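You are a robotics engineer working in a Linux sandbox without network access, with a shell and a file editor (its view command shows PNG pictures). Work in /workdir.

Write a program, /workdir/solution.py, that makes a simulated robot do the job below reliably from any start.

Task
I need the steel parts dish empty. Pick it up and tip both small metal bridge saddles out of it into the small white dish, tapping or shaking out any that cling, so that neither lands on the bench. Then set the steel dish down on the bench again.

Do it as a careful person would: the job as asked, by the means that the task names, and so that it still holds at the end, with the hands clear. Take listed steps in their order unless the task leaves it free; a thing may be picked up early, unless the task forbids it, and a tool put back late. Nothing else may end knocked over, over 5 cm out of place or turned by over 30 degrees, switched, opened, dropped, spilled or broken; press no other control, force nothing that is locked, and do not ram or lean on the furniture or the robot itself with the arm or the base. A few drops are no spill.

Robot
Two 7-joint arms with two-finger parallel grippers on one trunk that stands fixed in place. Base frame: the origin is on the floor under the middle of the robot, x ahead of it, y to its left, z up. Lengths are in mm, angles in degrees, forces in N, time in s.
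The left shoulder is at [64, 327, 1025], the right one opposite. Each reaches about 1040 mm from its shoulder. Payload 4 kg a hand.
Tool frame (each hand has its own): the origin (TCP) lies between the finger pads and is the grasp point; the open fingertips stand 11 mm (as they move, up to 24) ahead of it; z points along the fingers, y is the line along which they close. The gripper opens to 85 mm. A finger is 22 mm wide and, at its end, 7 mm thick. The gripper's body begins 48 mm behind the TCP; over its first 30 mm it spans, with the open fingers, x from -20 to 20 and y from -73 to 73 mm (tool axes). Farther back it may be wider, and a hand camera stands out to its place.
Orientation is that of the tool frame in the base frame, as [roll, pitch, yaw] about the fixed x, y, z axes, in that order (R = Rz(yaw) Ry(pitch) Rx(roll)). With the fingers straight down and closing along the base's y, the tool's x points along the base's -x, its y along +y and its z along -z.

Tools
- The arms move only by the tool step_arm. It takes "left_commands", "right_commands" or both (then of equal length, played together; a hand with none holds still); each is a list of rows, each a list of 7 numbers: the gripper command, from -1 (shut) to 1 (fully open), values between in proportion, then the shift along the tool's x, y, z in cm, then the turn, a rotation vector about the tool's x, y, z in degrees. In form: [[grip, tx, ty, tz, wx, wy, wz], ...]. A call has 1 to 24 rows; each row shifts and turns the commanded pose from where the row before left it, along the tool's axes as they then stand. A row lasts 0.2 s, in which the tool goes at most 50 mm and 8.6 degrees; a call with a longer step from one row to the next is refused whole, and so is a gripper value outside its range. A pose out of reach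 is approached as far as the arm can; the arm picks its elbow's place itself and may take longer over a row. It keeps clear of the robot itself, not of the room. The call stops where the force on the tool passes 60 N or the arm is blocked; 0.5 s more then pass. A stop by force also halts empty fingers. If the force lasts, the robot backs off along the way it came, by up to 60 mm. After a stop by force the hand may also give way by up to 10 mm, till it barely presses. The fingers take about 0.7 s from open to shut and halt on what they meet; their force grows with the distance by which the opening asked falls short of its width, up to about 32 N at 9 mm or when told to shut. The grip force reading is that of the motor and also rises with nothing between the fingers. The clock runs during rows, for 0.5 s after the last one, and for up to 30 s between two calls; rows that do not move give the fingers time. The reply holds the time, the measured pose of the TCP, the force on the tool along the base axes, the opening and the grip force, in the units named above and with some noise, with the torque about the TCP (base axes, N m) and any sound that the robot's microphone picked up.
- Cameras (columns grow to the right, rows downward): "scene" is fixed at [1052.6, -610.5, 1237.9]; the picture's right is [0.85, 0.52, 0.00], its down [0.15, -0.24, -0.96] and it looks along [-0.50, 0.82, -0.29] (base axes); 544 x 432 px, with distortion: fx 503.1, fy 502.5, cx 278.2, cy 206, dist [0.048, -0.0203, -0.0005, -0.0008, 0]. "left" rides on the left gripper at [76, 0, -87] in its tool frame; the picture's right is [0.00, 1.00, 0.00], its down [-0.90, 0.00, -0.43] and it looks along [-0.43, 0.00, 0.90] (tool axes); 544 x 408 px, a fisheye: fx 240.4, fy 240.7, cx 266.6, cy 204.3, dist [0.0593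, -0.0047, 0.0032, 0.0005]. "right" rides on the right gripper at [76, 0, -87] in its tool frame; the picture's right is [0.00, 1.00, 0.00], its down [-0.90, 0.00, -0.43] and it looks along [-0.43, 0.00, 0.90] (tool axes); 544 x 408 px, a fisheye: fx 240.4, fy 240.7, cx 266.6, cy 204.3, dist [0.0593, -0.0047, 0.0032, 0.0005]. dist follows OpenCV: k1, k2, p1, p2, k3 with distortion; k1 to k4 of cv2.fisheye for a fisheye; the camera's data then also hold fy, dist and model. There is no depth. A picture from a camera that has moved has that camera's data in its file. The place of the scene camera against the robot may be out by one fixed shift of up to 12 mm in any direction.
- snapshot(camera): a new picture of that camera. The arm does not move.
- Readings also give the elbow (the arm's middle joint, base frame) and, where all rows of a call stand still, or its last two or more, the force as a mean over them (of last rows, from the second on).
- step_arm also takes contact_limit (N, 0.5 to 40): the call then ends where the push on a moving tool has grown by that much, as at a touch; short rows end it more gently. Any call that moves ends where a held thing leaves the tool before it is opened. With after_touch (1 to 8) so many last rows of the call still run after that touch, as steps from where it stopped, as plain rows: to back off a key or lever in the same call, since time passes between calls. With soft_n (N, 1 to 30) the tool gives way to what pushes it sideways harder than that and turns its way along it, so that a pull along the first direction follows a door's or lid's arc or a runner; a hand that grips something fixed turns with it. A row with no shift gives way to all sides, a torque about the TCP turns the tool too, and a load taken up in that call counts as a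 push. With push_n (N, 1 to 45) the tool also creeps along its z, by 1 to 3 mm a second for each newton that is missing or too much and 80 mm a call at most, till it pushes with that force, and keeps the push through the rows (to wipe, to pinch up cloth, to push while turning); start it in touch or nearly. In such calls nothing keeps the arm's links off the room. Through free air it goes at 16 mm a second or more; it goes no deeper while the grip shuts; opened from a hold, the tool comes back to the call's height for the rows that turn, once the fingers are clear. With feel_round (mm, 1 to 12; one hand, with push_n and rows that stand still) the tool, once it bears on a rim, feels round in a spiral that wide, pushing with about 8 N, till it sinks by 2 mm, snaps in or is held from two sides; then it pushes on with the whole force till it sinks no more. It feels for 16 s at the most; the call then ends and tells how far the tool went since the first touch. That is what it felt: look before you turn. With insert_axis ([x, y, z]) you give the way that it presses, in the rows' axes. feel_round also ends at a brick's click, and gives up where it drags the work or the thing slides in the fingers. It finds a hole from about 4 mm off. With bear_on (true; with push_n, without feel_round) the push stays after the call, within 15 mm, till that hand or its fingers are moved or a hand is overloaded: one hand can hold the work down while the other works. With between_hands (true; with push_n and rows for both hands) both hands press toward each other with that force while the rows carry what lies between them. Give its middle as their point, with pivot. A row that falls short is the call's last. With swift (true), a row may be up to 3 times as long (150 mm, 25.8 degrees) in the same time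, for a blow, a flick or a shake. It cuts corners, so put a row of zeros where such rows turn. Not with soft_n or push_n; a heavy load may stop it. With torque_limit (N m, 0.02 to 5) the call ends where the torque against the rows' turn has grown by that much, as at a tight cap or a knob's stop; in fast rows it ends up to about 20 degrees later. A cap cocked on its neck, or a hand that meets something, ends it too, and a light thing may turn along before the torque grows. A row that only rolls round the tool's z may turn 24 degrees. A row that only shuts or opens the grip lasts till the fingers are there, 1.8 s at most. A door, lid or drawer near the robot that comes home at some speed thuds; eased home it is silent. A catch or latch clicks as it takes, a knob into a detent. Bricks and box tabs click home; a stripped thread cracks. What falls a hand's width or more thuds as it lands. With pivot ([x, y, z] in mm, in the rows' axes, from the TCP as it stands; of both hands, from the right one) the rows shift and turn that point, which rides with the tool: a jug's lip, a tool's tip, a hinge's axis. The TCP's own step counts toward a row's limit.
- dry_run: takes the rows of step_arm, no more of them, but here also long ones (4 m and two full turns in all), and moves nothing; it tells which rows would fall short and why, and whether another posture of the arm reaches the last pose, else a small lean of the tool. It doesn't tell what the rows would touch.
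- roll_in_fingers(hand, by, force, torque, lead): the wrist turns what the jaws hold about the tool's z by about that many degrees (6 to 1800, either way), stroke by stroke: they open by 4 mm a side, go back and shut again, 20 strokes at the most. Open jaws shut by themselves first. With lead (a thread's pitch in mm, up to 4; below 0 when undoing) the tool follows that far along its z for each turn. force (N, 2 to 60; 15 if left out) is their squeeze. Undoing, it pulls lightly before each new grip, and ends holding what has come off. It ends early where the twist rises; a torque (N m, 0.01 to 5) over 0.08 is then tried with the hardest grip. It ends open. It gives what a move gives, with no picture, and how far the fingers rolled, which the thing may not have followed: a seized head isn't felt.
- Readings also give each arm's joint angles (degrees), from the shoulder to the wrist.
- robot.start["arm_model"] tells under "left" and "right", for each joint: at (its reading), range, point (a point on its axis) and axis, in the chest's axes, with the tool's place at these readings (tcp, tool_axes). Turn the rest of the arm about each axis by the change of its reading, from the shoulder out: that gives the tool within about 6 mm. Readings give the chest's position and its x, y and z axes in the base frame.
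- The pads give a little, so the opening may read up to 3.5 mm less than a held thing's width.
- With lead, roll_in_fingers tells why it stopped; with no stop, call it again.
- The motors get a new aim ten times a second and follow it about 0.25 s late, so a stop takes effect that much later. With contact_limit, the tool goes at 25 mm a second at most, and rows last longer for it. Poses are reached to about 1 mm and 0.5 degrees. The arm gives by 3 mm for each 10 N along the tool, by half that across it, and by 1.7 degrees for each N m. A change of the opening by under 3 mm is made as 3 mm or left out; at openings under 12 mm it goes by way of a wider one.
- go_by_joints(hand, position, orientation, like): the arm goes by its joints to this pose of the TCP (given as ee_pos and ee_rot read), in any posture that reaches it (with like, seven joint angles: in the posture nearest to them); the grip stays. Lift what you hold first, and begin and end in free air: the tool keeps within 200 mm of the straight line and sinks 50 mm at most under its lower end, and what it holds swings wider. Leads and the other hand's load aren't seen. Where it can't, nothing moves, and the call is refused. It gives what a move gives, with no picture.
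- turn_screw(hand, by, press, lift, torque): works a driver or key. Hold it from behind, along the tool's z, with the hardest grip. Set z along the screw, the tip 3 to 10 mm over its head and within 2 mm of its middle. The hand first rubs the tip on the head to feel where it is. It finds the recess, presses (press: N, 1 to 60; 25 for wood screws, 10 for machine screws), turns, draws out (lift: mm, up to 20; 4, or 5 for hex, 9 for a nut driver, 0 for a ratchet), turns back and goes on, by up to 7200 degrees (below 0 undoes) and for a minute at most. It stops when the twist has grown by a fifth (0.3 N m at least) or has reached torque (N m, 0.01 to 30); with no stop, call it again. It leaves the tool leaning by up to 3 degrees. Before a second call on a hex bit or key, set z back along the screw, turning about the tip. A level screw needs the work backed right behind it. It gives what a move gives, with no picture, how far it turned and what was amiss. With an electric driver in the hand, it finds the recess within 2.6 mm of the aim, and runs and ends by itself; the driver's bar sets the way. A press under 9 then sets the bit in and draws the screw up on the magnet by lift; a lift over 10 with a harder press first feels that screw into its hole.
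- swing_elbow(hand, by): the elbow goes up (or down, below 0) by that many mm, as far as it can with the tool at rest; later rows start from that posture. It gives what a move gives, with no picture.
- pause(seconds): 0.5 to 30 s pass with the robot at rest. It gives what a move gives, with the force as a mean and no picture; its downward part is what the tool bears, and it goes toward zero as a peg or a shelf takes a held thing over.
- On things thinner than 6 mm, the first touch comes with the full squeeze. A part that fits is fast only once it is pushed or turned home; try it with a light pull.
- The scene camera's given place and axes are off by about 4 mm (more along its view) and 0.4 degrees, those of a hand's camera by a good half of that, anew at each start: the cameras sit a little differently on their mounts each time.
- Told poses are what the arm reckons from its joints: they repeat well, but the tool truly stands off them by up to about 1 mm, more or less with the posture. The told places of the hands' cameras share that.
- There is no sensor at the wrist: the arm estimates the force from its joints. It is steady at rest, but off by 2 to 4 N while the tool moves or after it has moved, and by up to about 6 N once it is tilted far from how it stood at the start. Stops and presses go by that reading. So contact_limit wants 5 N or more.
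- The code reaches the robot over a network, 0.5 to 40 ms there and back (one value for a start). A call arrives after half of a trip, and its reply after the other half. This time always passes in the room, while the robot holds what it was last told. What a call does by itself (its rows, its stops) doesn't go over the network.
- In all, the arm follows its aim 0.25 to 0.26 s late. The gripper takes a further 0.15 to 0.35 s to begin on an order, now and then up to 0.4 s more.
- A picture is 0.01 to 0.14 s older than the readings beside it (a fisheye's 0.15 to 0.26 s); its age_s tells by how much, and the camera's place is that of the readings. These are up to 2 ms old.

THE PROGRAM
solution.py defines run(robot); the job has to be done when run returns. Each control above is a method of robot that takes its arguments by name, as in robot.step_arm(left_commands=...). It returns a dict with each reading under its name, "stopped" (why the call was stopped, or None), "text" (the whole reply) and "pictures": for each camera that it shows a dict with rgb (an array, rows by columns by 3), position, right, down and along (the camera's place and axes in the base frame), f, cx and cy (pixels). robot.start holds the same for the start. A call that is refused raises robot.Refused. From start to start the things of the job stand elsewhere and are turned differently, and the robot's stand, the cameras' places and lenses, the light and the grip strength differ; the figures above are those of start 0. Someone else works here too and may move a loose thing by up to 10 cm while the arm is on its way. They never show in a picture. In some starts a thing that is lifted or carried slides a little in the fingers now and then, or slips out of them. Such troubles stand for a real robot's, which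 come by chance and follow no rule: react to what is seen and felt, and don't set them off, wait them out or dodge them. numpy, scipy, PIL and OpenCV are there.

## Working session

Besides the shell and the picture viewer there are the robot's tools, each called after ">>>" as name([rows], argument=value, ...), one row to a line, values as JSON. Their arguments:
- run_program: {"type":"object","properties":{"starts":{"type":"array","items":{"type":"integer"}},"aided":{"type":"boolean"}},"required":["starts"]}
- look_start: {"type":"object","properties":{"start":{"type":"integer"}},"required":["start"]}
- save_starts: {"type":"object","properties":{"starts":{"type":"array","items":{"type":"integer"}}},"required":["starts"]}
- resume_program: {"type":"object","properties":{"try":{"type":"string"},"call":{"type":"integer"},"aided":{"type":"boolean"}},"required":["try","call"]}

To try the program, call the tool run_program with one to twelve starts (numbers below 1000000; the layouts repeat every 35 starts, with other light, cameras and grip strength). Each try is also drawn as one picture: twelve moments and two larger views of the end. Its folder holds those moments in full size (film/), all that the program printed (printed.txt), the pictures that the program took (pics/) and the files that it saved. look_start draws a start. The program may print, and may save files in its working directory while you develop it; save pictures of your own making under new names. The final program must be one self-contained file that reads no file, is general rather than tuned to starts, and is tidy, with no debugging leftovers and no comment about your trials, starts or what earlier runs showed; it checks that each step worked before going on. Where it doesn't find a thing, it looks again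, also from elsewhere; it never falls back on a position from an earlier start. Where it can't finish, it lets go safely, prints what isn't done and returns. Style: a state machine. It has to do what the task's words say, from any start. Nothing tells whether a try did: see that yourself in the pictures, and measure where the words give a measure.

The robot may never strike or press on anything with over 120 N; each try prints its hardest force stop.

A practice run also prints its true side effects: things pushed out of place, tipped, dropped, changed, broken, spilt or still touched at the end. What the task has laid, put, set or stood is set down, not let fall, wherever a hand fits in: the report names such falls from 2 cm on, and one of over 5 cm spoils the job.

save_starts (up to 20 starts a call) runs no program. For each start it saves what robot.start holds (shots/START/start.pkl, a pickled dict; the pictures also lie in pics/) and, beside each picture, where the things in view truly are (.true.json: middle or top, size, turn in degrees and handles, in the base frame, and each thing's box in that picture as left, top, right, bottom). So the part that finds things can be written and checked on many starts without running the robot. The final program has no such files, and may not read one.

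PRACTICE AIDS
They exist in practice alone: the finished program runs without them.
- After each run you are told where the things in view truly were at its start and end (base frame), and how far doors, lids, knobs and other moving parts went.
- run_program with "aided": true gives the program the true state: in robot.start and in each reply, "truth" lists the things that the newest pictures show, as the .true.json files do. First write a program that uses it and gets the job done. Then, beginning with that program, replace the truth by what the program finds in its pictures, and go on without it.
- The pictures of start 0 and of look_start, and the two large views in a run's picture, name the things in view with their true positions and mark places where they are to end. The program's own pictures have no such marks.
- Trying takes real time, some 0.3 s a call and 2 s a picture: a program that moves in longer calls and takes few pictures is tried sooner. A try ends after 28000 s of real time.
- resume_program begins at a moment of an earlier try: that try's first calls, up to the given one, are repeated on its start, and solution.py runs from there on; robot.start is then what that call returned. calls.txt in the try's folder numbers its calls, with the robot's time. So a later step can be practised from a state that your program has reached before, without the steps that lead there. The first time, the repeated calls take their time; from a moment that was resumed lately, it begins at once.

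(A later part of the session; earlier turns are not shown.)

>>> run_program(starts=[2019,2020,2021,2022,2023,2024,2025,2026,2027,2028,2029,2030], aided=false)

```text
start 2019: the program ran to its end; ended at 56 s after 44 calls; force stops 0; side effects: none; picture: runs/019_start2019/film.png
truly, at the start (base frame, mm): steel parts dish middle [900.0, -100.0, 865.0], turned -90.0 degrees; small oil dish middle [882.0, 152.0, 864.0], turned -98.0 degrees; bridge saddle middle [900.0, -115.0, 867.0], turned -90.0 degrees; bridge saddle middle [900.0, -85.0, 867.0], turned -90.0 degrees
truly, at the end (base frame, mm): steel parts dish middle [898.0, -99.0, 865.0], turned -84.0 degrees; small oil dish middle [882.0, 152.0, 864.0], turned -98.0 degrees; bridge saddle middle [897.0, 148.0, 857.0], turned 162.0 degrees; bridge saddle middle [869.0, 154.0, 857.0], turned -171.0 degrees; stained rag middle [1128.0, 246.0, 880.0], its own corners [[1111.0, 337.0, 854.0], [1077.0, 166.0, 855.0], [1150.0, 157.0, 857.0], [1178.0, 306.0, 853.0]], 71% lying open; truss rod wrench middle [1136.0, 94.0, 858.0], turned -90.0 degrees; maple offcut middle [1138.0, 254.0, 880.0], turned -100.0 degrees; neck rest middle [1200.0, 202.0, 877.0], turned -90.0 degrees; yellow duster middle [892.0, 518.0, 851.0], its own corners [[758.0, 655.0, 851.0], [754.0, 395.0, 851.0], [1017.0, 387.0, 851.0], [1021.0, 648.0, 851.0]], 100% lying open; felt polishing wheel middle [1217.0, 135.0, 867.0], turned to -0.0 degrees (shut 0.0, open 360.0); low e tuning key middle [1142.0, 412.0, 884.0], turned to 0.0 degrees (shut 0.0, open 360.0); grey ruled work mat middle [1185.0, -50.0, 854.0], turned -90.0 degrees
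truly, parts that move: low e tuning key turns from 0 (shut) to 360 (open) degrees: 0 at the start, 0 to 0 on the way, 0 at the end; a string tuning key turns from 0 (shut) to 360 (open) degrees: 0 at the start, 0 to 0 on the way, 0 at the end; felt polishing wheel turns from 0 (shut) to 360 (open) degrees: -0 at the start, -0 to -0 on the way, -0 at the end; d string tuning key turns from 0 (shut) to 360 (open) degrees: 0 at the start, 0 to 0 on the way, 0 at the end
Done: the steel dish stands empty; saddles are seen in the white dish and none beside it.

start 2020: the program ran to its end; ended at 53 s after 38 calls; force stops 0; side effects: none; picture: runs/019_start2020/film.png
truly, at the start (base frame, mm): steel parts dish middle [850.0, -150.0, 865.0], turned -90.0 degrees; small oil dish middle [840.0, -9.0, 864.0], turned -75.0 degrees; bridge saddle middle [850.0, -165.0, 867.0], turned -90.0 degrees; bridge saddle middle [850.0, -135.0, 867.0], turned -90.0 degrees
truly, at the end (base frame, mm): steel parts dish middle [848.0, -154.0, 865.0], turned -92.0 degrees; small oil dish middle [840.0, -9.0, 864.0], turned -75.0 degrees; bridge saddle middle [835.0, -23.0, 857.0], turned -121.0 degrees; bridge saddle middle [829.0, -5.0, 859.0], turned 117.0 degrees; truss rod wrench middle [1086.0, 44.0, 858.0], turned -90.0 degrees; grey ruled work mat middle [1135.0, -100.0, 854.0], turned -90.0 degrees; stained rag middle [1078.0, 196.0, 880.0], its own corners [[1061.0, 288.0, 854.0], [1027.0, 116.0, 855.0], [1100.0, 107.0, 857.0], [1128.0, 256.0, 853.0]], 71% lying open; felt polishing wheel middle [1167.0, 85.0, 867.0], turned to -0.0 degrees (shut 0.0, open 360.0); neck rest middle [1150.0, 152.0, 877.0], turned -90.0 degrees; electric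 guitar middle [1152.0, -9.0, 885.0], turned -90.0 degrees
truly, parts that move: felt polishing wheel turns from 0 (shut) to 360 (open) degrees: -0 at the start, -0 to -0 on the way, -0 at the end; rotary tool switch slides from 0 (shut) to 8 (open) mm: 0 at the start, 0 to 0 on the way, 0 at the end
Done: the steel dish stands empty; saddles are seen in the white dish and none beside it.

start 2021: the program ran to its end; ended at 57 s after 43 calls; force stops 0; side effects: none; picture: runs/019_start2021/film.png
truly, at the start (base frame, mm): steel parts dish middle [900.0, -100.0, 865.0], turned -90.0 degrees; small oil dish middle [936.0, 145.0, 864.0], turned -67.0 degrees; bridge saddle middle [900.0, -115.0, 867.0], turned -90.0 degrees; bridge saddle middle [900.0, -85.0, 867.0], turned -90.0 degrees
truly, at the end (base frame, mm): steel parts dish middle [900.0, -98.0, 865.0], turned -84.0 degrees; small oil dish middle [936.0, 145.0, 864.0], turned -66.0 degrees; bridge saddle middle [930.0, 137.0, 857.0], turned -101.0 degrees; bridge saddle middle [942.0, 153.0, 857.0], turned 77.0 degrees; stained rag middle [1128.0, 246.0, 880.0], its own corners [[1111.0, 337.0, 854.0], [1077.0, 166.0, 855.0], [1150.0, 157.0, 857.0], [1178.0, 306.0, 853.0]], 71% lying open; truss rod wrench middle [1136.0, 94.0, 858.0], turned -90.0 degrees; maple offcut middle [1138.0, 254.0, 880.0], turned -100.0 degrees; neck rest middle [1200.0, 202.0, 877.0], turned -90.0 degrees; felt polishing wheel middle [1217.0, 135.0, 867.0], turned to -0.0 degrees (shut 0.0, open 360.0); low e tuning key middle [1142.0, 412.0, 884.0], turned to 0.0 degrees (shut 0.0, open 360.0); grey ruled work mat middle [1185.0, -50.0, 854.0], turned -90.0 degrees; black bench mat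 middle [1233.0, 284.0, 851.0], turned -90.0 degrees; small oil bottle middle [1269.0, 192.0, 878.0], turned -90.0 degrees; yellow duster middle [892.0, 518.0, 851.0], its own corners [[758.0, 655.0, 851.0], [754.0, 395.0, 851.0], [1017.0, 387.0, 851.0], [1021.0, 648.0, 851.0]], 100% lying open; a string tuning key middle [1146.0, 448.0, 884.0], turned to 0.0 degrees (shut 0.0, open 360.0); white plug adapter middle [1291.0, 235.0, 907.0], turned 115.0 degrees
truly, parts that move: felt polishing wheel turns from 0 (shut) to 360 (open) degrees: -0 at the start, -0 to -0 on the way, -0 at the end; low e tuning key turns from 0 (shut) to 360 (open) degrees: 0 at the start, 0 to 0 on the way, 0 at the end; a string tuning key turns from 0 (shut) to 360 (open) degrees: 0 at the start, 0 to 0 on the way, 0 at the end
Done: the steel dish stands empty; saddles are seen in the white dish and none beside it.

start 2022: the program ran to its end; ended at 65 s after 46 calls; force stops 0; side effects: none; picture: runs/019_start2022/film.png
truly, at the start (base frame, mm): steel parts dish middle [800.0, -100.0, 865.0], turned -90.0 degrees; small oil dish middle [736.0, 219.0, 864.0], turned 140.0 degrees; bridge saddle middle [800.0, -115.0, 867.0], turned -90.0 degrees; bridge saddle middle [800.0, -85.0, 867.0], turned -90.0 degrees
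truly, at the end (base frame, mm): steel parts dish middle [799.0, -101.0, 865.0], turned -91.0 degrees; small oil dish middle [736.0, 219.0, 864.0], turned 141.0 degrees; bridge saddle middle [756.0, 222.0, 864.0], turned -44.0 degrees; bridge saddle middle [737.0, 225.0, 857.0], turned 84.0 degrees; stained rag middle [1028.0, 246.0, 880.0], its own corners [[1011.0, 338.0, 854.0], [977.0, 166.0, 855.0], [1050.0, 157.0, 857.0], [1078.0, 306.0, 853.0]], 71% lying open; truss rod wrench middle [1036.0, 94.0, 858.0], turned -90.0 degrees; yellow duster middle [792.0, 518.0, 851.0], its own corners [[658.0, 655.0, 851.0], [654.0, 395.0, 851.0], [917.0, 388.0, 851.0], [921.0, 648.0, 851.0]], 100% lying open; neck rest middle [1100.0, 202.0, 877.0], turned -90.0 degrees; low e tuning key middle [1042.0, 412.0, 884.0], turned to 0.0 degrees (shut 0.0, open 360.0)
truly, parts that move: low e tuning key turns from 0 (shut) to 360 (open) degrees: 0 at the start, 0 to 0 on the way, 0 at the end; a string tuning key turns from 0 (shut) to 360 (open) degrees: 0 at the start, 0 to 0 on the way, 0 at the end; felt polishing wheel turns from 0 (shut) to 360 (open) degrees: -0 at the start, -0 to -0 on the way, -0 at the end; d string tuning key turns from 0 (shut) to 360 (open) degrees: 0 at the start, 0 to 0 on the way, 0 at the end
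Done: the steel dish stands empty; saddles are seen in the white dish and none beside it.

start 2023: the program ran to its end; ended at 57 s after 42 calls; force stops 0; side effects: none; picture: runs/019_start2023/film.png
truly, at the start (base frame, mm): steel parts dish middle [850.0, -150.0, 865.0], turned -90.0 degrees; small oil dish middle [857.0, 94.0, 864.0], turned -164.0 degrees; bridge saddle middle [850.0, -165.0, 867.0], turned -90.0 degrees; bridge saddle middle [850.0, -135.0, 867.0], turned -90.0 degrees
truly, at the end (base frame, mm): steel parts dish middle [848.0, -153.0, 865.0], turned -92.0 degrees; small oil dish middle [857.0, 94.0, 864.0], turned -164.0 degrees; bridge saddle middle [864.0, 109.0, 859.0], turned 75.0 degrees; bridge saddle middle [851.0, 100.0, 859.0], turned 5.0 degrees; truss rod wrench middle [1086.0, 44.0, 858.0], turned -90.0 degrees; stained rag middle [1078.0, 196.0, 880.0], its own corners [[1061.0, 287.0, 854.0], [1027.0, 116.0, 855.0], [1100.0, 107.0, 857.0], [1128.0, 256.0, 853.0]], 71% lying open; neck rest middle [1150.0, 152.0, 877.0], turned -90.0 degrees; felt polishing wheel middle [1167.0, 85.0, 867.0], turned to -0.0 degrees (shut 0.0, open 360.0); grey ruled work mat middle [1135.0, -100.0, 854.0], turned -90.0 degrees; low e tuning key middle [1092.0, 362.0, 884.0], turned to 0.0 degrees (shut 0.0, open 360.0); small oil bottle middle [1219.0, 142.0, 878.0], turned -90.0 degrees; black bench mat middle [1183.0, 234.0, 851.0], turned -90.0 degrees; yellow duster middle [842.0, 468.0, 851.0], its own corners [[708.0, 605.0, 851.0], [704.0, 345.0, 851.0], [967.0, 337.0, 851.0], [971.0, 598.0, 851.0]], 100% lying open; black key case middle [1223.0, -4.0, 859.0], turned -82.0 degrees; long blue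 microfibre cloth middle [1240.0, 56.0, 869.0]
truly, parts that move: felt polishing wheel turns from 0 (shut) to 360 (open) degrees: -0 at the start, -0 to -0 on the way, -0 at the end; low e tuning key turns from 0 (shut) to 360 (open) degrees: 0 at the start, 0 to 0 on the way, 0 at the end; a string tuning key turns from 0 (shut) to 360 (open) degrees: 0 at the start, 0 to 0 on the way, 0 at the end; d string tuning key turns from 0 (shut) to 360 (open) degrees: 0 at the start, 0 to 0 on the way, 0 at the end
Done: the steel dish stands empty; saddles are seen in the white dish and none beside it.

start 2024: the program ran to its end; ended at 50 s after 39 calls; force stops 0; side effects: none; picture: runs/019_start2024/film.png
truly, at the start (base frame, mm): steel parts dish middle [850.0, -150.0, 865.0], turned -90.0 degrees; small oil dish middle [735.0, -124.0, 864.0], turned -86.0 degrees; bridge saddle middle [850.0, -165.0, 867.0], turned -90.0 degrees; bridge saddle middle [850.0, -135.0, 867.0], turned -90.0 degrees
truly, at the end (base frame, mm): steel parts dish middle [849.0, -152.0, 865.0], turned -91.0 degrees; small oil dish middle [735.0, -124.0, 864.0], turned -86.0 degrees; bridge saddle middle [735.0, -131.0, 859.0], turned 133.0 degrees; bridge saddle middle [718.0, -127.0, 859.0], turned 30.0 degrees
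truly, parts that move: felt polishing wheel turns from 0 (shut) to 360 (open) degrees: -0 at the start, -0 to -0 on the way, -0 at the end
Done: the steel dish stands empty; saddles are seen in the white dish and none beside it.

start 2025: the program ran to its end; ended at 62 s after 48 calls; force stops 0; side effects: none; picture: runs/019_start2025/film.png
truly, at the start (base frame, mm): steel parts dish middle [850.0, -150.0, 865.0], turned -90.0 degrees; small oil dish middle [895.0, 132.0, 864.0], turned 73.0 degrees; bridge saddle middle [850.0, -165.0, 867.0], turned -90.0 degrees; bridge saddle middle [850.0, -135.0, 867.0], turned -90.0 degrees
truly, at the end (base frame, mm): steel parts dish middle [850.0, -150.0, 865.0], turned -88.0 degrees; small oil dish middle [895.0, 132.0, 864.0], turned 72.0 degrees; bridge saddle middle [905.0, 125.0, 857.0], turned 32.0 degrees; bridge saddle middle [892.0, 127.0, 857.0], turned -167.0 degrees; stained rag middle [1078.0, 196.0, 880.0], its own corners [[1061.0, 287.0, 854.0], [1027.0, 116.0, 855.0], [1100.0, 107.0, 857.0], [1128.0, 256.0, 853.0]], 71% lying open; maple offcut middle [1088.0, 204.0, 880.0], turned -100.0 degrees; truss rod wrench middle [1086.0, 44.0, 858.0], turned -90.0 degrees; neck rest middle [1150.0, 152.0, 877.0], turned -90.0 degrees; low e tuning key middle [1092.0, 362.0, 884.0], turned to 0.0 degrees (shut 0.0, open 360.0); felt polishing wheel middle [1167.0, 85.0, 867.0], turned to -0.0 degrees (shut 0.0, open 360.0); yellow duster middle [842.0, 468.0, 851.0], its own corners [[708.0, 605.0, 851.0], [704.0, 345.0, 851.0], [967.0, 337.0, 851.0], [971.0, 598.0, 851.0]], 100% lying open; a string tuning key middle [1096.0, 398.0, 884.0], turned to 0.0 degrees (shut 0.0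, open 360.0); black bench mat middle [1183.0, 234.0, 851.0], turned -90.0 degrees; small oil bottle middle [1219.0, 142.0, 878.0], turned -90.0 degrees; white plug adapter middle [1241.0, 185.0, 907.0], turned 115.0 degrees; grey ruled work mat middle [1135.0, -100.0, 854.0], turned -90.0 degrees
truly, parts that move: felt polishing wheel turns from 0 (shut) to 360 (open) degrees: -0 at the start, -0 to -0 on the way, -0 at the end; low e tuning key turns from 0 (shut) to 360 (open) degrees: 0 at the start, 0 to 0 on the way, 0 at the end; a string tuning key turns from 0 (shut) to 360 (open) degrees: 0 at the start, 0 to 0 on the way, 0 at the end; d string tuning key turns from 0 (shut) to 360 (open) degrees: 0 at the start, 0 to 0 on the way, 0 at the end
Done: the steel dish stands empty; saddles are seen in the white dish and none beside it.

start 2026: the program ran to its end; ended at 80 s after 62 calls; force stops 0; side effects: none; picture: runs/019_start2026/film.png
truly, at the start (base frame, mm): steel parts dish middle [800.0, -150.0, 865.0], turned -90.0 degrees; small oil dish middle [829.0, 3.0, 864.0], turned 96.0 degrees; bridge saddle middle [800.0, -165.0, 867.0], turned -90.0 degrees; bridge saddle middle [800.0, -135.0, 867.0], turned -90.0 degrees
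truly, at the end (base frame, mm): steel parts dish middle [797.0, -153.0, 865.0], turned -93.0 degrees; small oil dish middle [829.0, 3.0, 864.0], turned 96.0 degrees; bridge saddle middle [816.0, 10.0, 857.0], turned 150.0 degrees; bridge saddle middle [815.0, 5.0, 870.0], turned -7.0 degrees; truss rod wrench middle [1036.0, 44.0, 858.0], turned -90.0 degrees; grey ruled work mat middle [1085.0, -100.0, 854.0], turned -90.0 degrees; stained rag middle [1028.0, 196.0, 880.0], its own corners [[1011.0, 287.0, 854.0], [977.0, 116.0, 855.0], [1050.0, 107.0, 857.0], [1078.0, 256.0, 853.0]], 71% lying open; neck rest middle [1100.0, 152.0, 877.0], turned -90.0 degrees; electric guitar middle [1102.0, -10.0, 885.0], turned -90.0 degrees; black key case middle [1173.0, -4.0, 859.0], turned -82.0 degrees; long blue microfibre cloth middle [1190.0, 56.0, 869.0]; small oil bottle middle [1169.0, 142.0, 878.0], turned -90.0 degrees
truly, parts that move: felt polishing wheel turns from 0 (shut) to 360 (open) degrees: -0 at the start, -0 to -0 on the way, -0 at the end; rotary tool switch slides from 0 (shut) to 8 (open) mm: 0 at the start, 0 to 0 on the way, 0 at the end
Done: the steel dish stands empty; saddles are seen in the white dish and none beside it.

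start 2027: the program ran to its end; ended at 80 s after 49 calls; force stops 0; side effects: none; picture: runs/019_start2027/film.png
truly, at the start (base frame, mm): steel parts dish middle [850.0, -100.0, 865.0], turned -90.0 degrees; small oil dish middle [789.0, 99.0, 864.0], turned 6.0 degrees; bridge saddle middle [850.0, -115.0, 867.0], turned -90.0 degrees; bridge saddle middle [850.0, -85.0, 867.0], turned -90.0 degrees
truly, at the end (base frame, mm): steel parts dish middle [849.0, -102.0, 865.0], turned -91.0 degrees; small oil dish middle [789.0, 99.0, 864.0], turned 6.0 degrees; bridge saddle middle [792.0, 98.0, 857.0], turned -166.0 degrees; bridge saddle middle [776.0, 96.0, 857.0], turned 46.0 degrees; truss rod wrench middle [1086.0, 94.0, 858.0], turned -90.0 degrees; stained rag middle [1078.0, 246.0, 880.0], its own corners [[1061.0, 337.0, 854.0], [1027.0, 166.0, 855.0], [1100.0, 157.0, 857.0], [1128.0, 306.0, 853.0]], 71% lying open; maple offcut middle [1088.0, 254.0, 880.0], turned -100.0 degrees; grey ruled work mat middle [1135.0, -50.0, 854.0], turned -90.0 degrees; neck rest middle [1150.0, 202.0, 877.0], turned -90.0 degrees
truly, parts that move: felt polishing wheel turns from 0 (shut) to 360 (open) degrees: -0 at the start, -0 to -0 on the way, -0 at the end
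Done: the steel dish stands empty; saddles are seen in the white dish and none beside it.

start 2028: the program ran to its end; ended at 52 s after 38 calls; force stops 0; side effects: none; picture: runs/019_start2028/film.png
truly, at the start (base frame, mm): steel parts dish middle [800.0, -100.0, 865.0], turned -90.0 degrees; small oil dish middle [842.0, 34.0, 864.0], turned 38.0 degrees; bridge saddle middle [800.0, -115.0, 867.0], turned -90.0 degrees; bridge saddle middle [800.0, -85.0, 867.0], turned -90.0 degrees
truly, at the end (base frame, mm): steel parts dish middle [799.0, -102.0, 865.0], turned -82.0 degrees; small oil dish middle [841.0, 34.0, 864.0], turned 38.0 degrees; bridge saddle middle [843.0, 38.0, 857.0], turned -102.0 degrees; bridge saddle middle [846.0, 22.0, 860.0], turned -143.0 degrees; truss rod wrench middle [1036.0, 94.0, 858.0], turned -90.0 degrees; grey ruled work mat middle [1085.0, -50.0, 854.0], turned -90.0 degrees; stained rag middle [1028.0, 246.0, 880.0], its own corners [[1011.0, 337.0, 854.0], [977.0, 166.0, 855.0], [1050.0, 157.0, 857.0], [1078.0, 306.0, 853.0]], 71% lying open; electric guitar middle [1102.0, 40.0, 885.0], turned -90.0 degrees; neck rest middle [1100.0, 202.0, 877.0], turned -90.0 degrees; black key case middle [1173.0, 46.0, 859.0], turned -82.0 degrees; low e string end middle [1039.0, -326.0, 905.0]; long blue microfibre cloth middle [1190.0, 106.0, 869.0]; a string end middle [1041.0, -327.0, 905.0]; d string end middle [1042.0, -328.0, 906.0]; small oil bottle middle [1169.0, 192.0, 878.0], turned -90.0 degrees; g string end middle [1047.0, -335.0, 907.0]
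truly, parts that move: felt polishing wheel turns from 0 (shut) to 360 (open) degrees: -0 at the start, -0 to -0 on the way, -0 at the end; rotary tool switch slides from 0 (shut) to 8 (open) mm: 0 at the start, 0 to 0 on the way, 0 at the end
Done: the steel dish stands empty; saddles are seen in the white dish and none beside it.

start 2029: the program ran to its end; ended at 137 s after 108 calls; force stops 0; side effects: none; picture: runs/019_start2029/film.png
truly, at the start (base frame, mm): steel parts dish middle [900.0, -50.0, 865.0], turned -90.0 degrees; small oil dish middle [785.0, 181.0, 864.0], turned -20.0 degrees; bridge saddle middle [900.0, -65.0, 867.0], turned -90.0 degrees; bridge saddle middle [900.0, -35.0, 867.0], turned -90.0 degrees
truly, at the end (base frame, mm): steel parts dish middle [899.0, -49.0, 865.0], turned -81.0 degrees; small oil dish middle [785.0, 181.0, 864.0], turned -20.0 degrees; bridge saddle middle [796.0, 183.0, 857.0], turned -53.0 degrees; bridge saddle middle [778.0, 169.0, 857.0], turned 45.0 degrees; truss rod wrench middle [1136.0, 144.0, 858.0], turned -90.0 degrees; stained rag middle [1128.0, 296.0, 880.0], its own corners [[1111.0, 388.0, 854.0], [1077.0, 216.0, 855.0], [1150.0, 207.0, 857.0], [1178.0, 356.0, 853.0]], 71% lying open
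truly, parts that move: felt polishing wheel turns from 0 (shut) to 360 (open) degrees: -0 at the start, -0 to -0 on the way, -0 at the end; low e tuning key turns from 0 (shut) to 360 (open) degrees: 0 at the start, 0 to 0 on the way, 0 at the end
The steel dish has slid in the fingers; setting it down for a new grip.
The steel dish has slid in the fingers; setting it down for a new grip.
The steel dish has slid in the fingers; setting it down for a new grip.
Done: the steel dish stands empty; saddles are seen in the white dish and none beside it.

start 2030: the program ran to its end; ended at 89 s after 70 calls; force stops 0; side effects: none; picture: runs/019_start2030/film.png
truly, at the start (base frame, mm): steel parts dish middle [900.0, -50.0, 865.0], turned -90.0 degrees; small oil dish middle [882.0, 318.0, 864.0], turned -107.0 degrees; bridge saddle middle [900.0, -65.0, 867.0], turned -90.0 degrees; bridge saddle middle [900.0, -35.0, 867.0], turned -90.0 degrees
truly, at the end (base frame, mm): steel parts dish middle [901.0, -48.0, 865.0], turned -99.0 degrees; small oil dish middle [882.0, 319.0, 864.0], turned -107.0 degrees; bridge saddle middle [882.0, 305.0, 859.0], turned -143.0 degrees; bridge saddle middle [885.0, 328.0, 859.0], turned -51.0 degrees; yellow duster middle [892.0, 568.0, 851.0], its own corners [[758.0, 705.0, 851.0], [754.0, 445.0, 851.0], [1017.0, 438.0, 851.0], [1021.0, 698.0, 851.0]], 100% lying open; stained rag middle [1128.0, 296.0, 880.0], its own corners [[1111.0, 388.0, 854.0], [1077.0, 216.0, 855.0], [1150.0, 207.0, 857.0], [1178.0, 356.0, 853.0]], 71% lying open; maple offcut middle [1138.0, 304.0, 880.0], turned -100.0 degrees; low e tuning key middle [1142.0, 462.0, 884.0], turned to 0.0 degrees (shut 0.0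, open 360.0); a string tuning key middle [1146.0, 498.0, 884.0], turned to 0.0 degrees (shut 0.0, open 360.0); truss rod wrench middle [1136.0, 144.0, 858.0], turned -90.0 degrees; neck rest middle [1200.0, 252.0, 877.0], turned -90.0 degrees; d string tuning key middle [1149.0, 534.0, 884.0], turned to 0.0 degrees (shut 0.0, open 360.0); felt polishing wheel middle [1217.0, 185.0, 867.0], turned to -0.0 degrees (shut 0.0, open 360.0); black bench mat middle [1233.0, 334.0, 851.0], turned -90.0 degrees
truly, parts that move: low e tuning key turns from 0 (shut) to 360 (open) degrees: 0 at the start, 0 to 0 on the way, 0 at the end; a string tuning key turns from 0 (shut) to 360 (open) degrees: 0 at the start, 0 to 0 on the way, 0 at the end; d string tuning key turns from 0 (shut) to 360 (open) degrees: 0 at the start, 0 to 0 on the way, 0 at the end; high e tuning key turns from 0 (shut) to 360 (open) degrees: -0 at the start, -0 to -0 on the way, -0 at the end; felt polishing wheel turns from 0 (shut) to 360 (open) degrees: -0 at the start, -0 to -0 on the way, -0 at the end
The steel dish has slid in the fingers; setting it down for a new grip.
Done: the steel dish stands empty; saddles are seen in the white dish and none beside it.
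```

```bash
cd /workdir && md5sum solution.py dev/solution_019.py && ls runs | tail -20 && ls runs/019_start2026 && cat runs/019_start2026/printed.txt | head
```

```text
6427a81b6d9445e864f764bb2a370986  solution.py
6427a81b6d9445e864f764bb2a370986  dev/solution_019.py
018_start226
018_start227
018_start228
018_start229
018_start230
018_start231
018_start232
018_start233
019_start2019
019_start2020
019_start2021
019_start2022
019_start2023
019_start2024
019_start2025
019_start2026
019_start2027
019_start2028
019_start2029
019_start2030
calls.txt
film
film.png
pics
printed.txt
solution.py
Done: the steel dish stands empty; saddles are seen in the white dish and none beside it.
```

```bash
cd /workdir && cat solution.py | sed -n 1,480p
```

```text
"""Empty the steel parts dish into the small white dish and set it down again.

The steel dish is wider than the jaws, so one hand pinches its wall, carries it
low over the bench, brings the lip opposite the pinch over the white dish and
tips it about that lip. Both dishes are found by their round rims. Lengths are
in mm, angles in degrees, places in the base frame unless stated otherwise.
"""
import math
from collections import Counter
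from dataclasses import dataclass
from enum import Enum, auto

import cv2
import numpy as np
from scipy.spatial.transform import Rotation

UP = np.array([0.0, 0.0, 1.0])
FLAT = np.array([1.0, 1.0, 0.0])


@dataclass(frozen=True)
class Shape:
    """A round dish. Its frame lies in the middle of the rim, z up."""
    name: str
    height: float
    rings: tuple            # (radius, z, weight) of the edges seen from above, the rim first
    floor: tuple            # (radius, z) of the smooth part of its floor
    bright: bool            # always lighter than the bench

    @property
    def radius(self):
        return self.rings[0][0]


STEEL = Shape("steel dish", 29.5, ((50.5, 0, 1.0), (46, -3, 0.4), (41.5, -16, 0.8)), (38, -16), False)
WHITE = Shape("white dish", 28.0, ((34.3, 0, 1.0),), (21, -24), True)

# The steel dish in its own frame, with x toward the pinch.
LIP = np.array([-49.0, 0.0, 0.0])
UNDERSIDE = np.array([(-42.0, 0.0, -20.5), (-30.0, 0.0, -29.5)])
DOWN_THE_WALL = np.array([-0.259, 0.0, -0.966])

# Where searching begins. The bench's height is measured at the first pinch.
BENCH_GUESS = np.array([840.0, 25.0, 850.0])
SEARCH_REACH = (240, 475)

CARRY_HEIGHT = 15.0         # of the foot over the bench
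BESIDE = 120.0              # between the dishes' middles where tilting begins
READY_TILT = 60.0           # the saddles still rest in the corner
POUR_TILT = 110.0
EASY_SPAN = 690.0           # shoulder to wrist; beyond it the elbow gets unsteady
FULL_SPAN = 712.0

OPEN, AJAR, NARROW, SHUT = 1.0, -0.55, -0.7, -1.0


class Trouble(Exception):
    """A step did not work as planned."""


# ---------------------------------------------------------------- geometry

def unit(v):
    v = np.asarray(v, float)
    return v / np.linalg.norm(v)


def turn(axis, degrees):
    return Rotation.from_rotvec(unit(axis) * math.radians(degrees)).as_matrix()


def bearing(v):
    return math.degrees(math.atan2(v[1], v[0]))


def level(degrees):
    """The level unit vector with that bearing."""
    return turn(UP, degrees)[:, 0]


def gap(a, b):
    """Level distance between two points."""
    return float(np.linalg.norm((a - b) * FLAT))


def circle(radius, z, count):
    a = np.linspace(0, 2 * np.pi, count, endpoint=False)
    return np.stack([radius * np.cos(a), radius * np.sin(a), np.full(count, z)], -1)


class Pose:
    """A place p and axes R (columns)."""

    def __init__(self, p, R=None):
        self.p = np.array(p, float)
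        self.R = np.eye(3) if R is None else np.array(R, float)

    def __mul__(self, other):
        return Pose(self.p + self.R @ other.p, self.R @ other.R)

    def inverse(self):
        return Pose(-self.R.T @ self.p, self.R.T)

    def place(self, points):
        return np.asarray(points, float) @ self.R.T + self.p

    def shifted(self, by):
        return Pose(self.p + by, self.R)

    def offset(self, other):
        """Distance and angle to another pose."""
        angle = Rotation.from_matrix(self.R.T @ other.R).magnitude()
        return float(np.linalg.norm(other.p - self.p)), math.degrees(angle)

    def tilt(self):
        return math.degrees(math.acos(np.clip(self.R[2, 2], -1, 1)))


# ---------------------------------------------------------------- pictures

class Picture:
    """A camera picture with its lens model and a mask of what may be used."""

    def __init__(self, data, shift=0.0):
        self.axes = np.array([data["right"], data["down"], data["along"]], float)
        self.origin = np.array(data["position"], float) + shift * self.axes[2]
        self.focal = np.array([data["f"], data.get("fy", data["f"])], float)
        self.middle = np.array([data["cx"], data["cy"]], float)
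        self.dist = np.append(np.array(data.get("dist", []), float), np.zeros(5))
        self.fisheye = data.get("model") == "fisheye"
        # Brightness on a log scale, so that contrasts do not depend on the light.
        rgb = np.asarray(data["rgb"], np.float32)
        self.tone = cv2.GaussianBlur(np.log(rgb.mean(-1) + 12), (0, 0), 0.8)
        self.grey = rgb.min(-1) > 0.78 * rgb.max(-1)
        self.slope = np.dstack([cv2.Sobel(self.tone, cv2.CV_32F, a, 1 - a, scale=1 / 8) for a in (1, 0)])
        self.clear = np.ones(self.tone.shape, np.uint8)

    def project(self, points):
        q = (np.asarray(points, float) - self.origin) @ self.axes.T
        x, y, z, k = q[..., 0], q[..., 1], q[..., 2], self.dist
        if self.fisheye:
            r = np.hypot(x, y) + 1e-9
            t = np.arctan2(r, z)
            scale = t * (1 + k[0] * t**2 + k[1] * t**4 + k[2] * t**6 + k[3] * t**8) / r
            return np.stack([x * scale, y * scale], -1) * self.focal + self.middle
        x, y = (np.clip(v / np.maximum(z, 1e-6), -1.2, 1.2) for v in (x, y))
        r2 = x * x + y * y
        scale = 1 + k[0] * r2 + k[1] * r2**2 + k[4] * r2**3
        u = x * scale + 2 * k[2] * x * y + k[3] * (r2 + 2 * x * x)
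        v = y * scale + 2 * k[3] * x * y + k[2] * (r2 + 2 * y * y)
        return np.stack([u, v], -1) * self.focal + self.middle

    def sample(self, image, pixels):
        pixels = pixels.astype(np.float32)
        return cv2.remap(image, pixels[..., 0], pixels[..., 1], cv2.INTER_LINEAR,
                         borderMode=cv2.BORDER_REPLICATE)

    def usable(self, pixels):
        pixels = pixels.astype(np.float32)
        return cv2.remap(self.clear, pixels[..., 0], pixels[..., 1], cv2.INTER_NEAREST) > 0

    def outline(self, points, margin=0):
        """Mask of the picture area covered by the convex hull of some points."""
        mask = np.zeros_like(self.clear)
        hull = cv2.convexHull(np.round(self.project(points)).astype(np.int32))
        cv2.fillConvexPoly(mask, hull, 1)
        return cv2.dilate(mask, np.ones((2 * margin + 1, 2 * margin + 1), np.uint8))

    def hide(self, points, margin=3):
        self.clear[self.outline(points, margin) > 0] = 0

    def hide_gripper(self, tool, opening):
        """Masks the hand that carries this camera."""
        half = opening / 2
        tip = 11 + 13 * math.sqrt(max(0.0, 1 - (opening / 85) ** 2))
        pad = [(11, half, tip), (11, half + 11, tip), (11, half, tip - 42), (11, half + 16, tip - 42)]
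        link = [(16, half + 1, tip - 44), (11, half + 33, tip - 42), (12, 66, -70), (19, 2, -62)]
        body = [(20, 0, -48), (20, 45, -48), (38, 0, -85), (30, 45, -85)]
        for part in (pad, link, body):
            for side in (1, -1):
                corners = np.array([(front * x, side * y, z) for x, y, z in part for front in (1, -1)])
                self.hide(tool.place(corners))


def find_rim(picture, shape, plane, reach, avoid=None):
    """Searches a plane for a rim, as far as reach (along x, along y) from its origin.

    Returns its middle and a score that nears 1 where a clean edge runs all round.
    """
    cell = 1.5
    border = shape.radius + 25
    edging = int(border / cell)
    xs, ys = (cell * np.arange(-count, count + 1) for count in edging + np.int32(np.divide(reach, cell)))
    grid = plane.place(np.stack(np.meshgrid(xs, ys, [0], indexing="ij"), -1)[:, :, 0])
    pixels = picture.project(grid)
    seen = picture.usable(pixels).astype(np.float32)
    du, dv = np.moveaxis(picture.sample(picture.slope, pixels), -1, 0)
    strength = du**2 + dv**2
    strength = seen * strength / (strength + 0.035**2)
    gx, gy = (du * d[..., 0] + dv * d[..., 1] for d in np.gradient(pixels, axis=(0, 1)))
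    edge = strength * np.exp(2j * np.arctan2(gy, gx))

    kx, ky = np.mgrid[-edging:edging + 1, -edging:edging + 1] * cell
    r, across = np.hypot(kx, ky), 2 * np.arctan2(ky, kx)
    ring = np.exp(-0.5 * ((r - shape.radius) / 1.2) ** 2)
    around = 1.0 * ((r > shape.radius + 10) & (r < border))

    def mean(image, weights, total):
        return cv2.filter2D(image.astype(np.float32), -1, (weights / total.sum()).astype(np.float32))

    score = mean(edge.real, ring * np.cos(across), ring) + mean(edge.imag, ring * np.sin(across), ring)
    score = score / np.maximum(mean(seen, ring, ring), 0.6) - 0.5 * mean(strength, around, around)
    if shape.bright:
        tone = seen * picture.sample(picture.tone, pixels)
        inside, outside = (mean(tone, k, k) / (mean(seen, k, k) + 1e-3)
                           for k in (1.0 * (r < shape.radius), around))
        score *= np.clip((inside - outside) / 0.3, 0, 1)
    if avoid is not None:
        score[np.linalg.norm((grid - avoid) * FLAT, axis=-1) < 60] = -1
    score, grid = (a[edging:-edging, edging:-edging] for a in (score, grid))
    best = np.unravel_index(np.argmax(score), score.shape)
    return grid[best], float(score[best])


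def fit_dish(picture, shape, guess, spread):
    """Refines a dish's pose until its rings lie on the picture's edges.

    spread is the doubt about guess: shifts along its x, y and z, then tilts about
    its x and y. Returns the pose and the share of the visible rim that has an edge.
    """
    rings = np.array([circle(radius, z, 72) for radius, z, _ in shape.rings])
    weights = np.array([weight for _, _, weight in shape.rings])[:, None]

    def poses(trials):
        changes = trials * spread
        tilts = np.pad(np.radians(changes[:, 3:]), ((0, 0), (0, 1)))
        return guess.place(changes[:, :3]), guess.R @ Rotation.from_rotvec(tilts).as_matrix()

    def edges(trials):
        """Steepness across every ring point of every trial, and what the first one has in view."""
        middles, axes = poses(trials)
        pixels = picture.project(rings @ axes.transpose(0, 2, 1)[:, None] + middles[:, None, None])
        along = np.roll(pixels, -1, 2) - np.roll(pixels, 1, 2)
        along /= np.linalg.norm(along, axis=-1, keepdims=True) + 1e-9
        slope = picture.sample(picture.slope, pixels.reshape(len(trials), -1, 2)).reshape(pixels.shape)
        steep = np.abs(slope[..., 0] * along[..., 1] - slope[..., 1] * along[..., 0])
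        return steep, picture.usable(pixels[0])

    draw = np.random.default_rng(0)
    best, scatter = np.zeros(5), np.eye(5)
    for count in [1500] * 3 + [300] * 8:
        trials = np.vstack([best, draw.multivariate_normal(best, scatter, count)])
        steep, seen = edges(trials)
        share = weights * seen / max((weights * seen).sum(), 20)
        score = (share * steep / (steep + 0.1)).sum((1, 2)) - 0.002 * (trials**2).sum(1)
        elite = trials[np.argsort(score)[-25:]]
        best, scatter = elite[-1], 1.5 * np.cov(elite.T) + 1e-5 * np.eye(5)

    steep, seen = edges(best[None])
    middles, axes = poses(best[None])
    return Pose(middles[0], axes[0]), (seen[0] & (steep[0, 0] > 0.03)).sum() / max(seen[0].sum(), 28)


def sight(picture, shape, near, avoid, doubt=4.0):
    """The rim's middle of a dish that stands within a good 10 cm of near, or None."""
    middle, score = find_rim(picture, shape, Pose(near), (130, 130), avoid)
    if score < 0.25:
        return None
    pose, support = fit_dish(picture, shape, Pose(middle), (2.5, 2.5, doubt, 0, 0))
    return pose.p if support > 0.75 else None


def sight_fallen(picture, white):
    """The pose of the steel dish where it leans or lies on the white dish, or None."""
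    leanings = [(0, 25, 8), (30, 20, 15)] + [(away, 5 + tilt / 5, tilt) for away in (45, 65, 85)
                                             for tilt in (12, 22, 32, 42)]
    rims = []
    for side in range(0, 360, 20):
        for away, rise, tilt in leanings:
            plane = Pose(white + away * level(side) + rise * UP, turn(level(side + 90), tilt))
            middle, score = find_rim(picture, STEEL, plane, (25, 25))
            rims.append((score, Pose(middle, plane.R)))
    rims.sort(key=lambda rim: -rim[0])
    fits = [fit_dish(picture, STEEL, guess, (3, 3, 5, 5, 5)) for _, guess in rims[:8]]
    rims = [(find_rim(picture, STEEL, pose, (0, 0))[1], pose) for pose, support in fits
            if support > 0.75 and gap(pose.p, white) < 95]
    return max([(0.3, None), *rims], key=lambda rim: rim[0])[1]


def shows_parts(picture, shape, pose):
    """Whether fine detail, such as a saddle's edges and slot, lies on a dish's smooth floor."""
    floor = picture.outline(pose.place(circle(*shape.floor, 36)))
    floor &= picture.outline(pose.place(circle(0.87 * shape.radius, -3, 36))) & picture.clear
    floor = cv2.erode(floor, np.ones((5, 5), np.uint8))
    # Turned steel glints in a star around its middle.
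    floor &= 1 - picture.outline(pose.place(circle(4, shape.floor[1], 12)))
    disc = cv2.getStructuringElement(cv2.MORPH_ELLIPSE, (7, 7))
    closed, opened = (cv2.morphologyEx(picture.tone, how, disc) for how in (cv2.MORPH_CLOSE, cv2.MORPH_OPEN))
    return int(floor[closed - opened > (0.08 if shape.bright else 0.12)].sum()) > 20


def shows_strays(picture, dishes):
    """Whether a small, light grey thing lies round the first of dishes, given as (shape, middle) pairs."""
    bare = picture.clear.copy()
    for shape, middle in dishes:
        body = np.vstack([circle(shape.radius, 0, 36), circle(0.8 * shape.radius, -shape.height, 36)])
        bare &= 1 - picture.outline(middle + body, margin=5)
    shape, middle = dishes[0]
    near = picture.outline(middle + circle(80, -shape.height, 36))
    lighter = cv2.morphologyEx(picture.tone, cv2.MORPH_TOPHAT, np.ones((21, 21), np.uint8)) > 0.3
    stats = cv2.connectedComponentsWithStats((lighter & picture.grey).astype(np.uint8) & bare)[2][1:]
    return any(area > 50 and max(width, height) < 36 and near[top:top + height, left:left + width].all()
               for left, top, width, height, area in stats)


# ---------------------------------------------------------------- the arms

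class Arm:
    """One arm with its gripper and camera."""

    WRIST = 309.5           # behind the TCP
    # Elbow up and wrist unflipped: the joints then have room for the whole pour.
    POSTURE = [15, 55, 0, 60, -15, 15, -10]

    def __init__(self, robot, name):
        self.robot, self.name, self.reply = robot, name, robot.start
        self.shoulder = np.add(robot.start["chest position"], robot.start["arm_model"][name]["point"][1])
        self.rest, self.rest_joints = self.pose(), list(self.read("joint angles"))
        self.aim = self.rest        # the commanded pose, on which rows build
        self.grip = OPEN
        self.resting = True
        self.camera_shift = 0.0     # how far the camera sits ahead of its told place

    def read(self, what):
        return self.reply[f"{self.name}_{what}"]

    def pose(self):
        axes = Rotation.from_euler("xyz", self.read("ee_rot"), degrees=True).as_matrix()
        return Pose(self.read("ee_pos"), axes)

    def is_at(self, goal):
        distance, angle = self.pose().offset(goal)
        return distance < 7 and angle < 3

    def span(self, tool):
        return float(np.linalg.norm(tool.place([0, 0, -self.WRIST]) - self.shoulder))

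    def within(self, tool, span):
        """The tool pose, drawn toward the shoulder until the arm spans no more than that."""
        inward = unit((self.shoulder - tool.p) * FLAT)
        for _ in range(100):
            if self.span(tool) <= span:
                break
            tool = tool.shifted(3 * inward)
        return tool

    def viewpoint(self, target, height=70.0, aside=0.0):
        """A tool pose from which the camera looks down on target."""
        ahead = level(bearing(target - self.shoulder) + aside)
        z, x = unit(ahead - UP), unit(ahead + UP)
        tool = Pose(target - 0.7 * height * ahead + height * UP, np.column_stack([x, np.cross(z, x), z]))
        return self.within(tool, EASY_SPAN)

    def follow(self, poses, mm=40.0, degrees=7.0, **options):
        """Moves through the poses in rows of limited length. Returns whether it got there."""
        at, rows = self.aim, []
        for goal in poses:
            distance, angle = at.offset(goal)
            count = max(1, math.ceil(distance / mm - 1e-6), math.ceil(angle / degrees - 1e-6))
            shift = (goal.p - at.p) / count
            spin = Rotation.from_matrix(at.R.T @ goal.R).as_rotvec() / count
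            for _ in range(count):
                rows.append([self.grip, *(at.R.T @ shift / 10).tolist(), *np.degrees(spin).tolist()])
                at = Pose(at.p + shift, at.R @ Rotation.from_rotvec(spin).as_matrix())
        for first in range(0, len(rows), 24):
            self.reply = self.robot.step_arm(**{f"{self.name}_commands": rows[first:first + 24]}, **options)
            if self.reply["stopped"]:
                break
        arrived = not self.reply["stopped"] and self.is_at(at)
        self.aim = at if arrived else self.pose()
        return arrived

    def move(self, *poses, **options):
        """Like follow, but comes to rest for a sharp picture and insists on arriving."""
        if not self.follow([*poses, poses[-1]], **options):
            raise Trouble(self.reply["stopped"] or f"the {self.name} arm fell short")

    def touch(self, goal, mm, force):
        """Moves slowly toward goal. Returns whether something stopped it on the way."""
        self.follow([goal], mm=mm, contact_limit=force)
        return bool(self.reply["stopped"])

    def set_grip(self, grip):
        """Sets the fingers and lets them come to rest."""
        self.grip = grip
        self.follow([self.aim] * 3)

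    def swing(self, goal, like):
        """Goes by the joints, into the posture nearest to like."""
        angles = Rotation.from_matrix(goal.R).as_euler("xyz", degrees=True)
        self.reply = self.robot.go_by_joints(hand=self.name, position=goal.p.tolist(),
                                             orientation=angles.tolist(), like=like)
        self.aim = self.pose()

    def visit(self, goal):
        """Takes the open hand to a pose in free air."""
        self.grip = OPEN
        elbow_locked = abs(self.read("joint angles")[3]) < 8       # rows cannot bend it again
        if self.resting or elbow_locked:
            self.swing(goal.shifted(60 * UP), self.POSTURE)
            self.resting = False
        if self.aim.p[2] < goal.p[2] - 10:
            self.move(self.aim.shifted((goal.p[2] - self.aim.p[2]) * UP), goal)
        else:
            self.move(goal)

    def withdraw(self):
        if not self.resting:
            self.follow([self.within(self.aim.shifted(90 * UP), EASY_SPAN)])

    def park(self):
        if not self.resting:
            self.withdraw()
            self.swing(self.rest, self.rest_joints)
            self.resting = True

    def look(self):
        picture = Picture(self.robot.snapshot(camera=self.name)["pictures"][self.name], self.camera_shift)
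        picture.hide_gripper(self.pose(), self.read("width"))
        return picture


class Pinch:
    """A way to hold the steel dish by its wall: with which arm, and how the fingers lean along the rim."""

    # Tool points that hang lowest: the knuckles and the block opposite the camera.
    BULGES = np.array([(x, side * y, z) for side in (1, -1) for x, y, z in
                       ((-11, 20, 24), (-11, 43, -18), (-12, 66, -70), (-57, 25, -85), (-57, 25, -125))])

    def __init__(self, arm, side, lean):
        self.arm, self.side, self.lean = arm, side, lean
        down, along = turn([0, 1, 0], 20) @ -UP, np.array([0.0, side, 0.0])
        c, s = math.cos(math.radians(lean)), math.sin(math.radians(lean))
        z, x = c * down + s * along, c * along - s * down
        lowest_corner = np.array([42.5, -2.5 * side, -17.5])
        self.tool = Pose(lowest_corner - 24 * z + 11 * x, np.column_stack([x, np.cross(z, x), z]))

    def axes(self, place, tilt=0.0):
        """The dish's axes at that tilt, with the fingers pointing from the shoulder to place."""
        tilted = turn([0, 1, 0], -tilt)
        heading = bearing(place - self.arm.shoulder)
        return turn(UP, heading - bearing(tilted @ self.tool.R[:, 2])) @ tilted

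    def upright(self, middle):
        return Pose(middle, self.axes(middle))

    def astride(self, dish, depth):
        """The tool's pose with the fingers astride the dish's wall, that much deeper than for the pinch."""
        return dish * Pose(depth * DOWN_THE_WALL) * self.tool

    def pouring(self, white, tilt, rise=0.0):
        """The dish's pose with its lip over the white dish, short of the middle."""
        short, height = np.interp(tilt, [READY_TILT, 76], [22, 8]), np.interp(tilt, [READY_TILT, 80], [12, 5])
        lip = white - short * self.axes(white, 90)[:, 2] + (height + rise) * UP
        axes = self.axes(white, tilt)
        return Pose(lip - axes @ LIP, axes)

    def tilting(self, middle, white):
        """Dish poses from upright at middle to ready for pouring, lifted clear of the white dish."""
        begin, end = self.upright(middle), self.pouring(white, READY_TILT)
        lows = [dish.place(UNDERSIDE)[:, 2].min() for dish in (begin, end)]
        path = []
        for u in np.linspace(0, 1, 10):
            way = np.interp(u, [0.3, 1], [0, 1])
            axes = self.axes(middle + way * (white - middle), np.interp(u, [0.06, 1], [0, READY_TILT]))
            lip = begin.place(LIP) + way * (end.place(LIP) - begin.place(LIP))
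            dish = Pose(lip - axes @ LIP, axes)
            lift = np.interp(u, [0, 0.25], lows) - dish.place(UNDERSIDE)[:, 2].min()
            path.append(dish.shifted(lift * UP))
        return path
```

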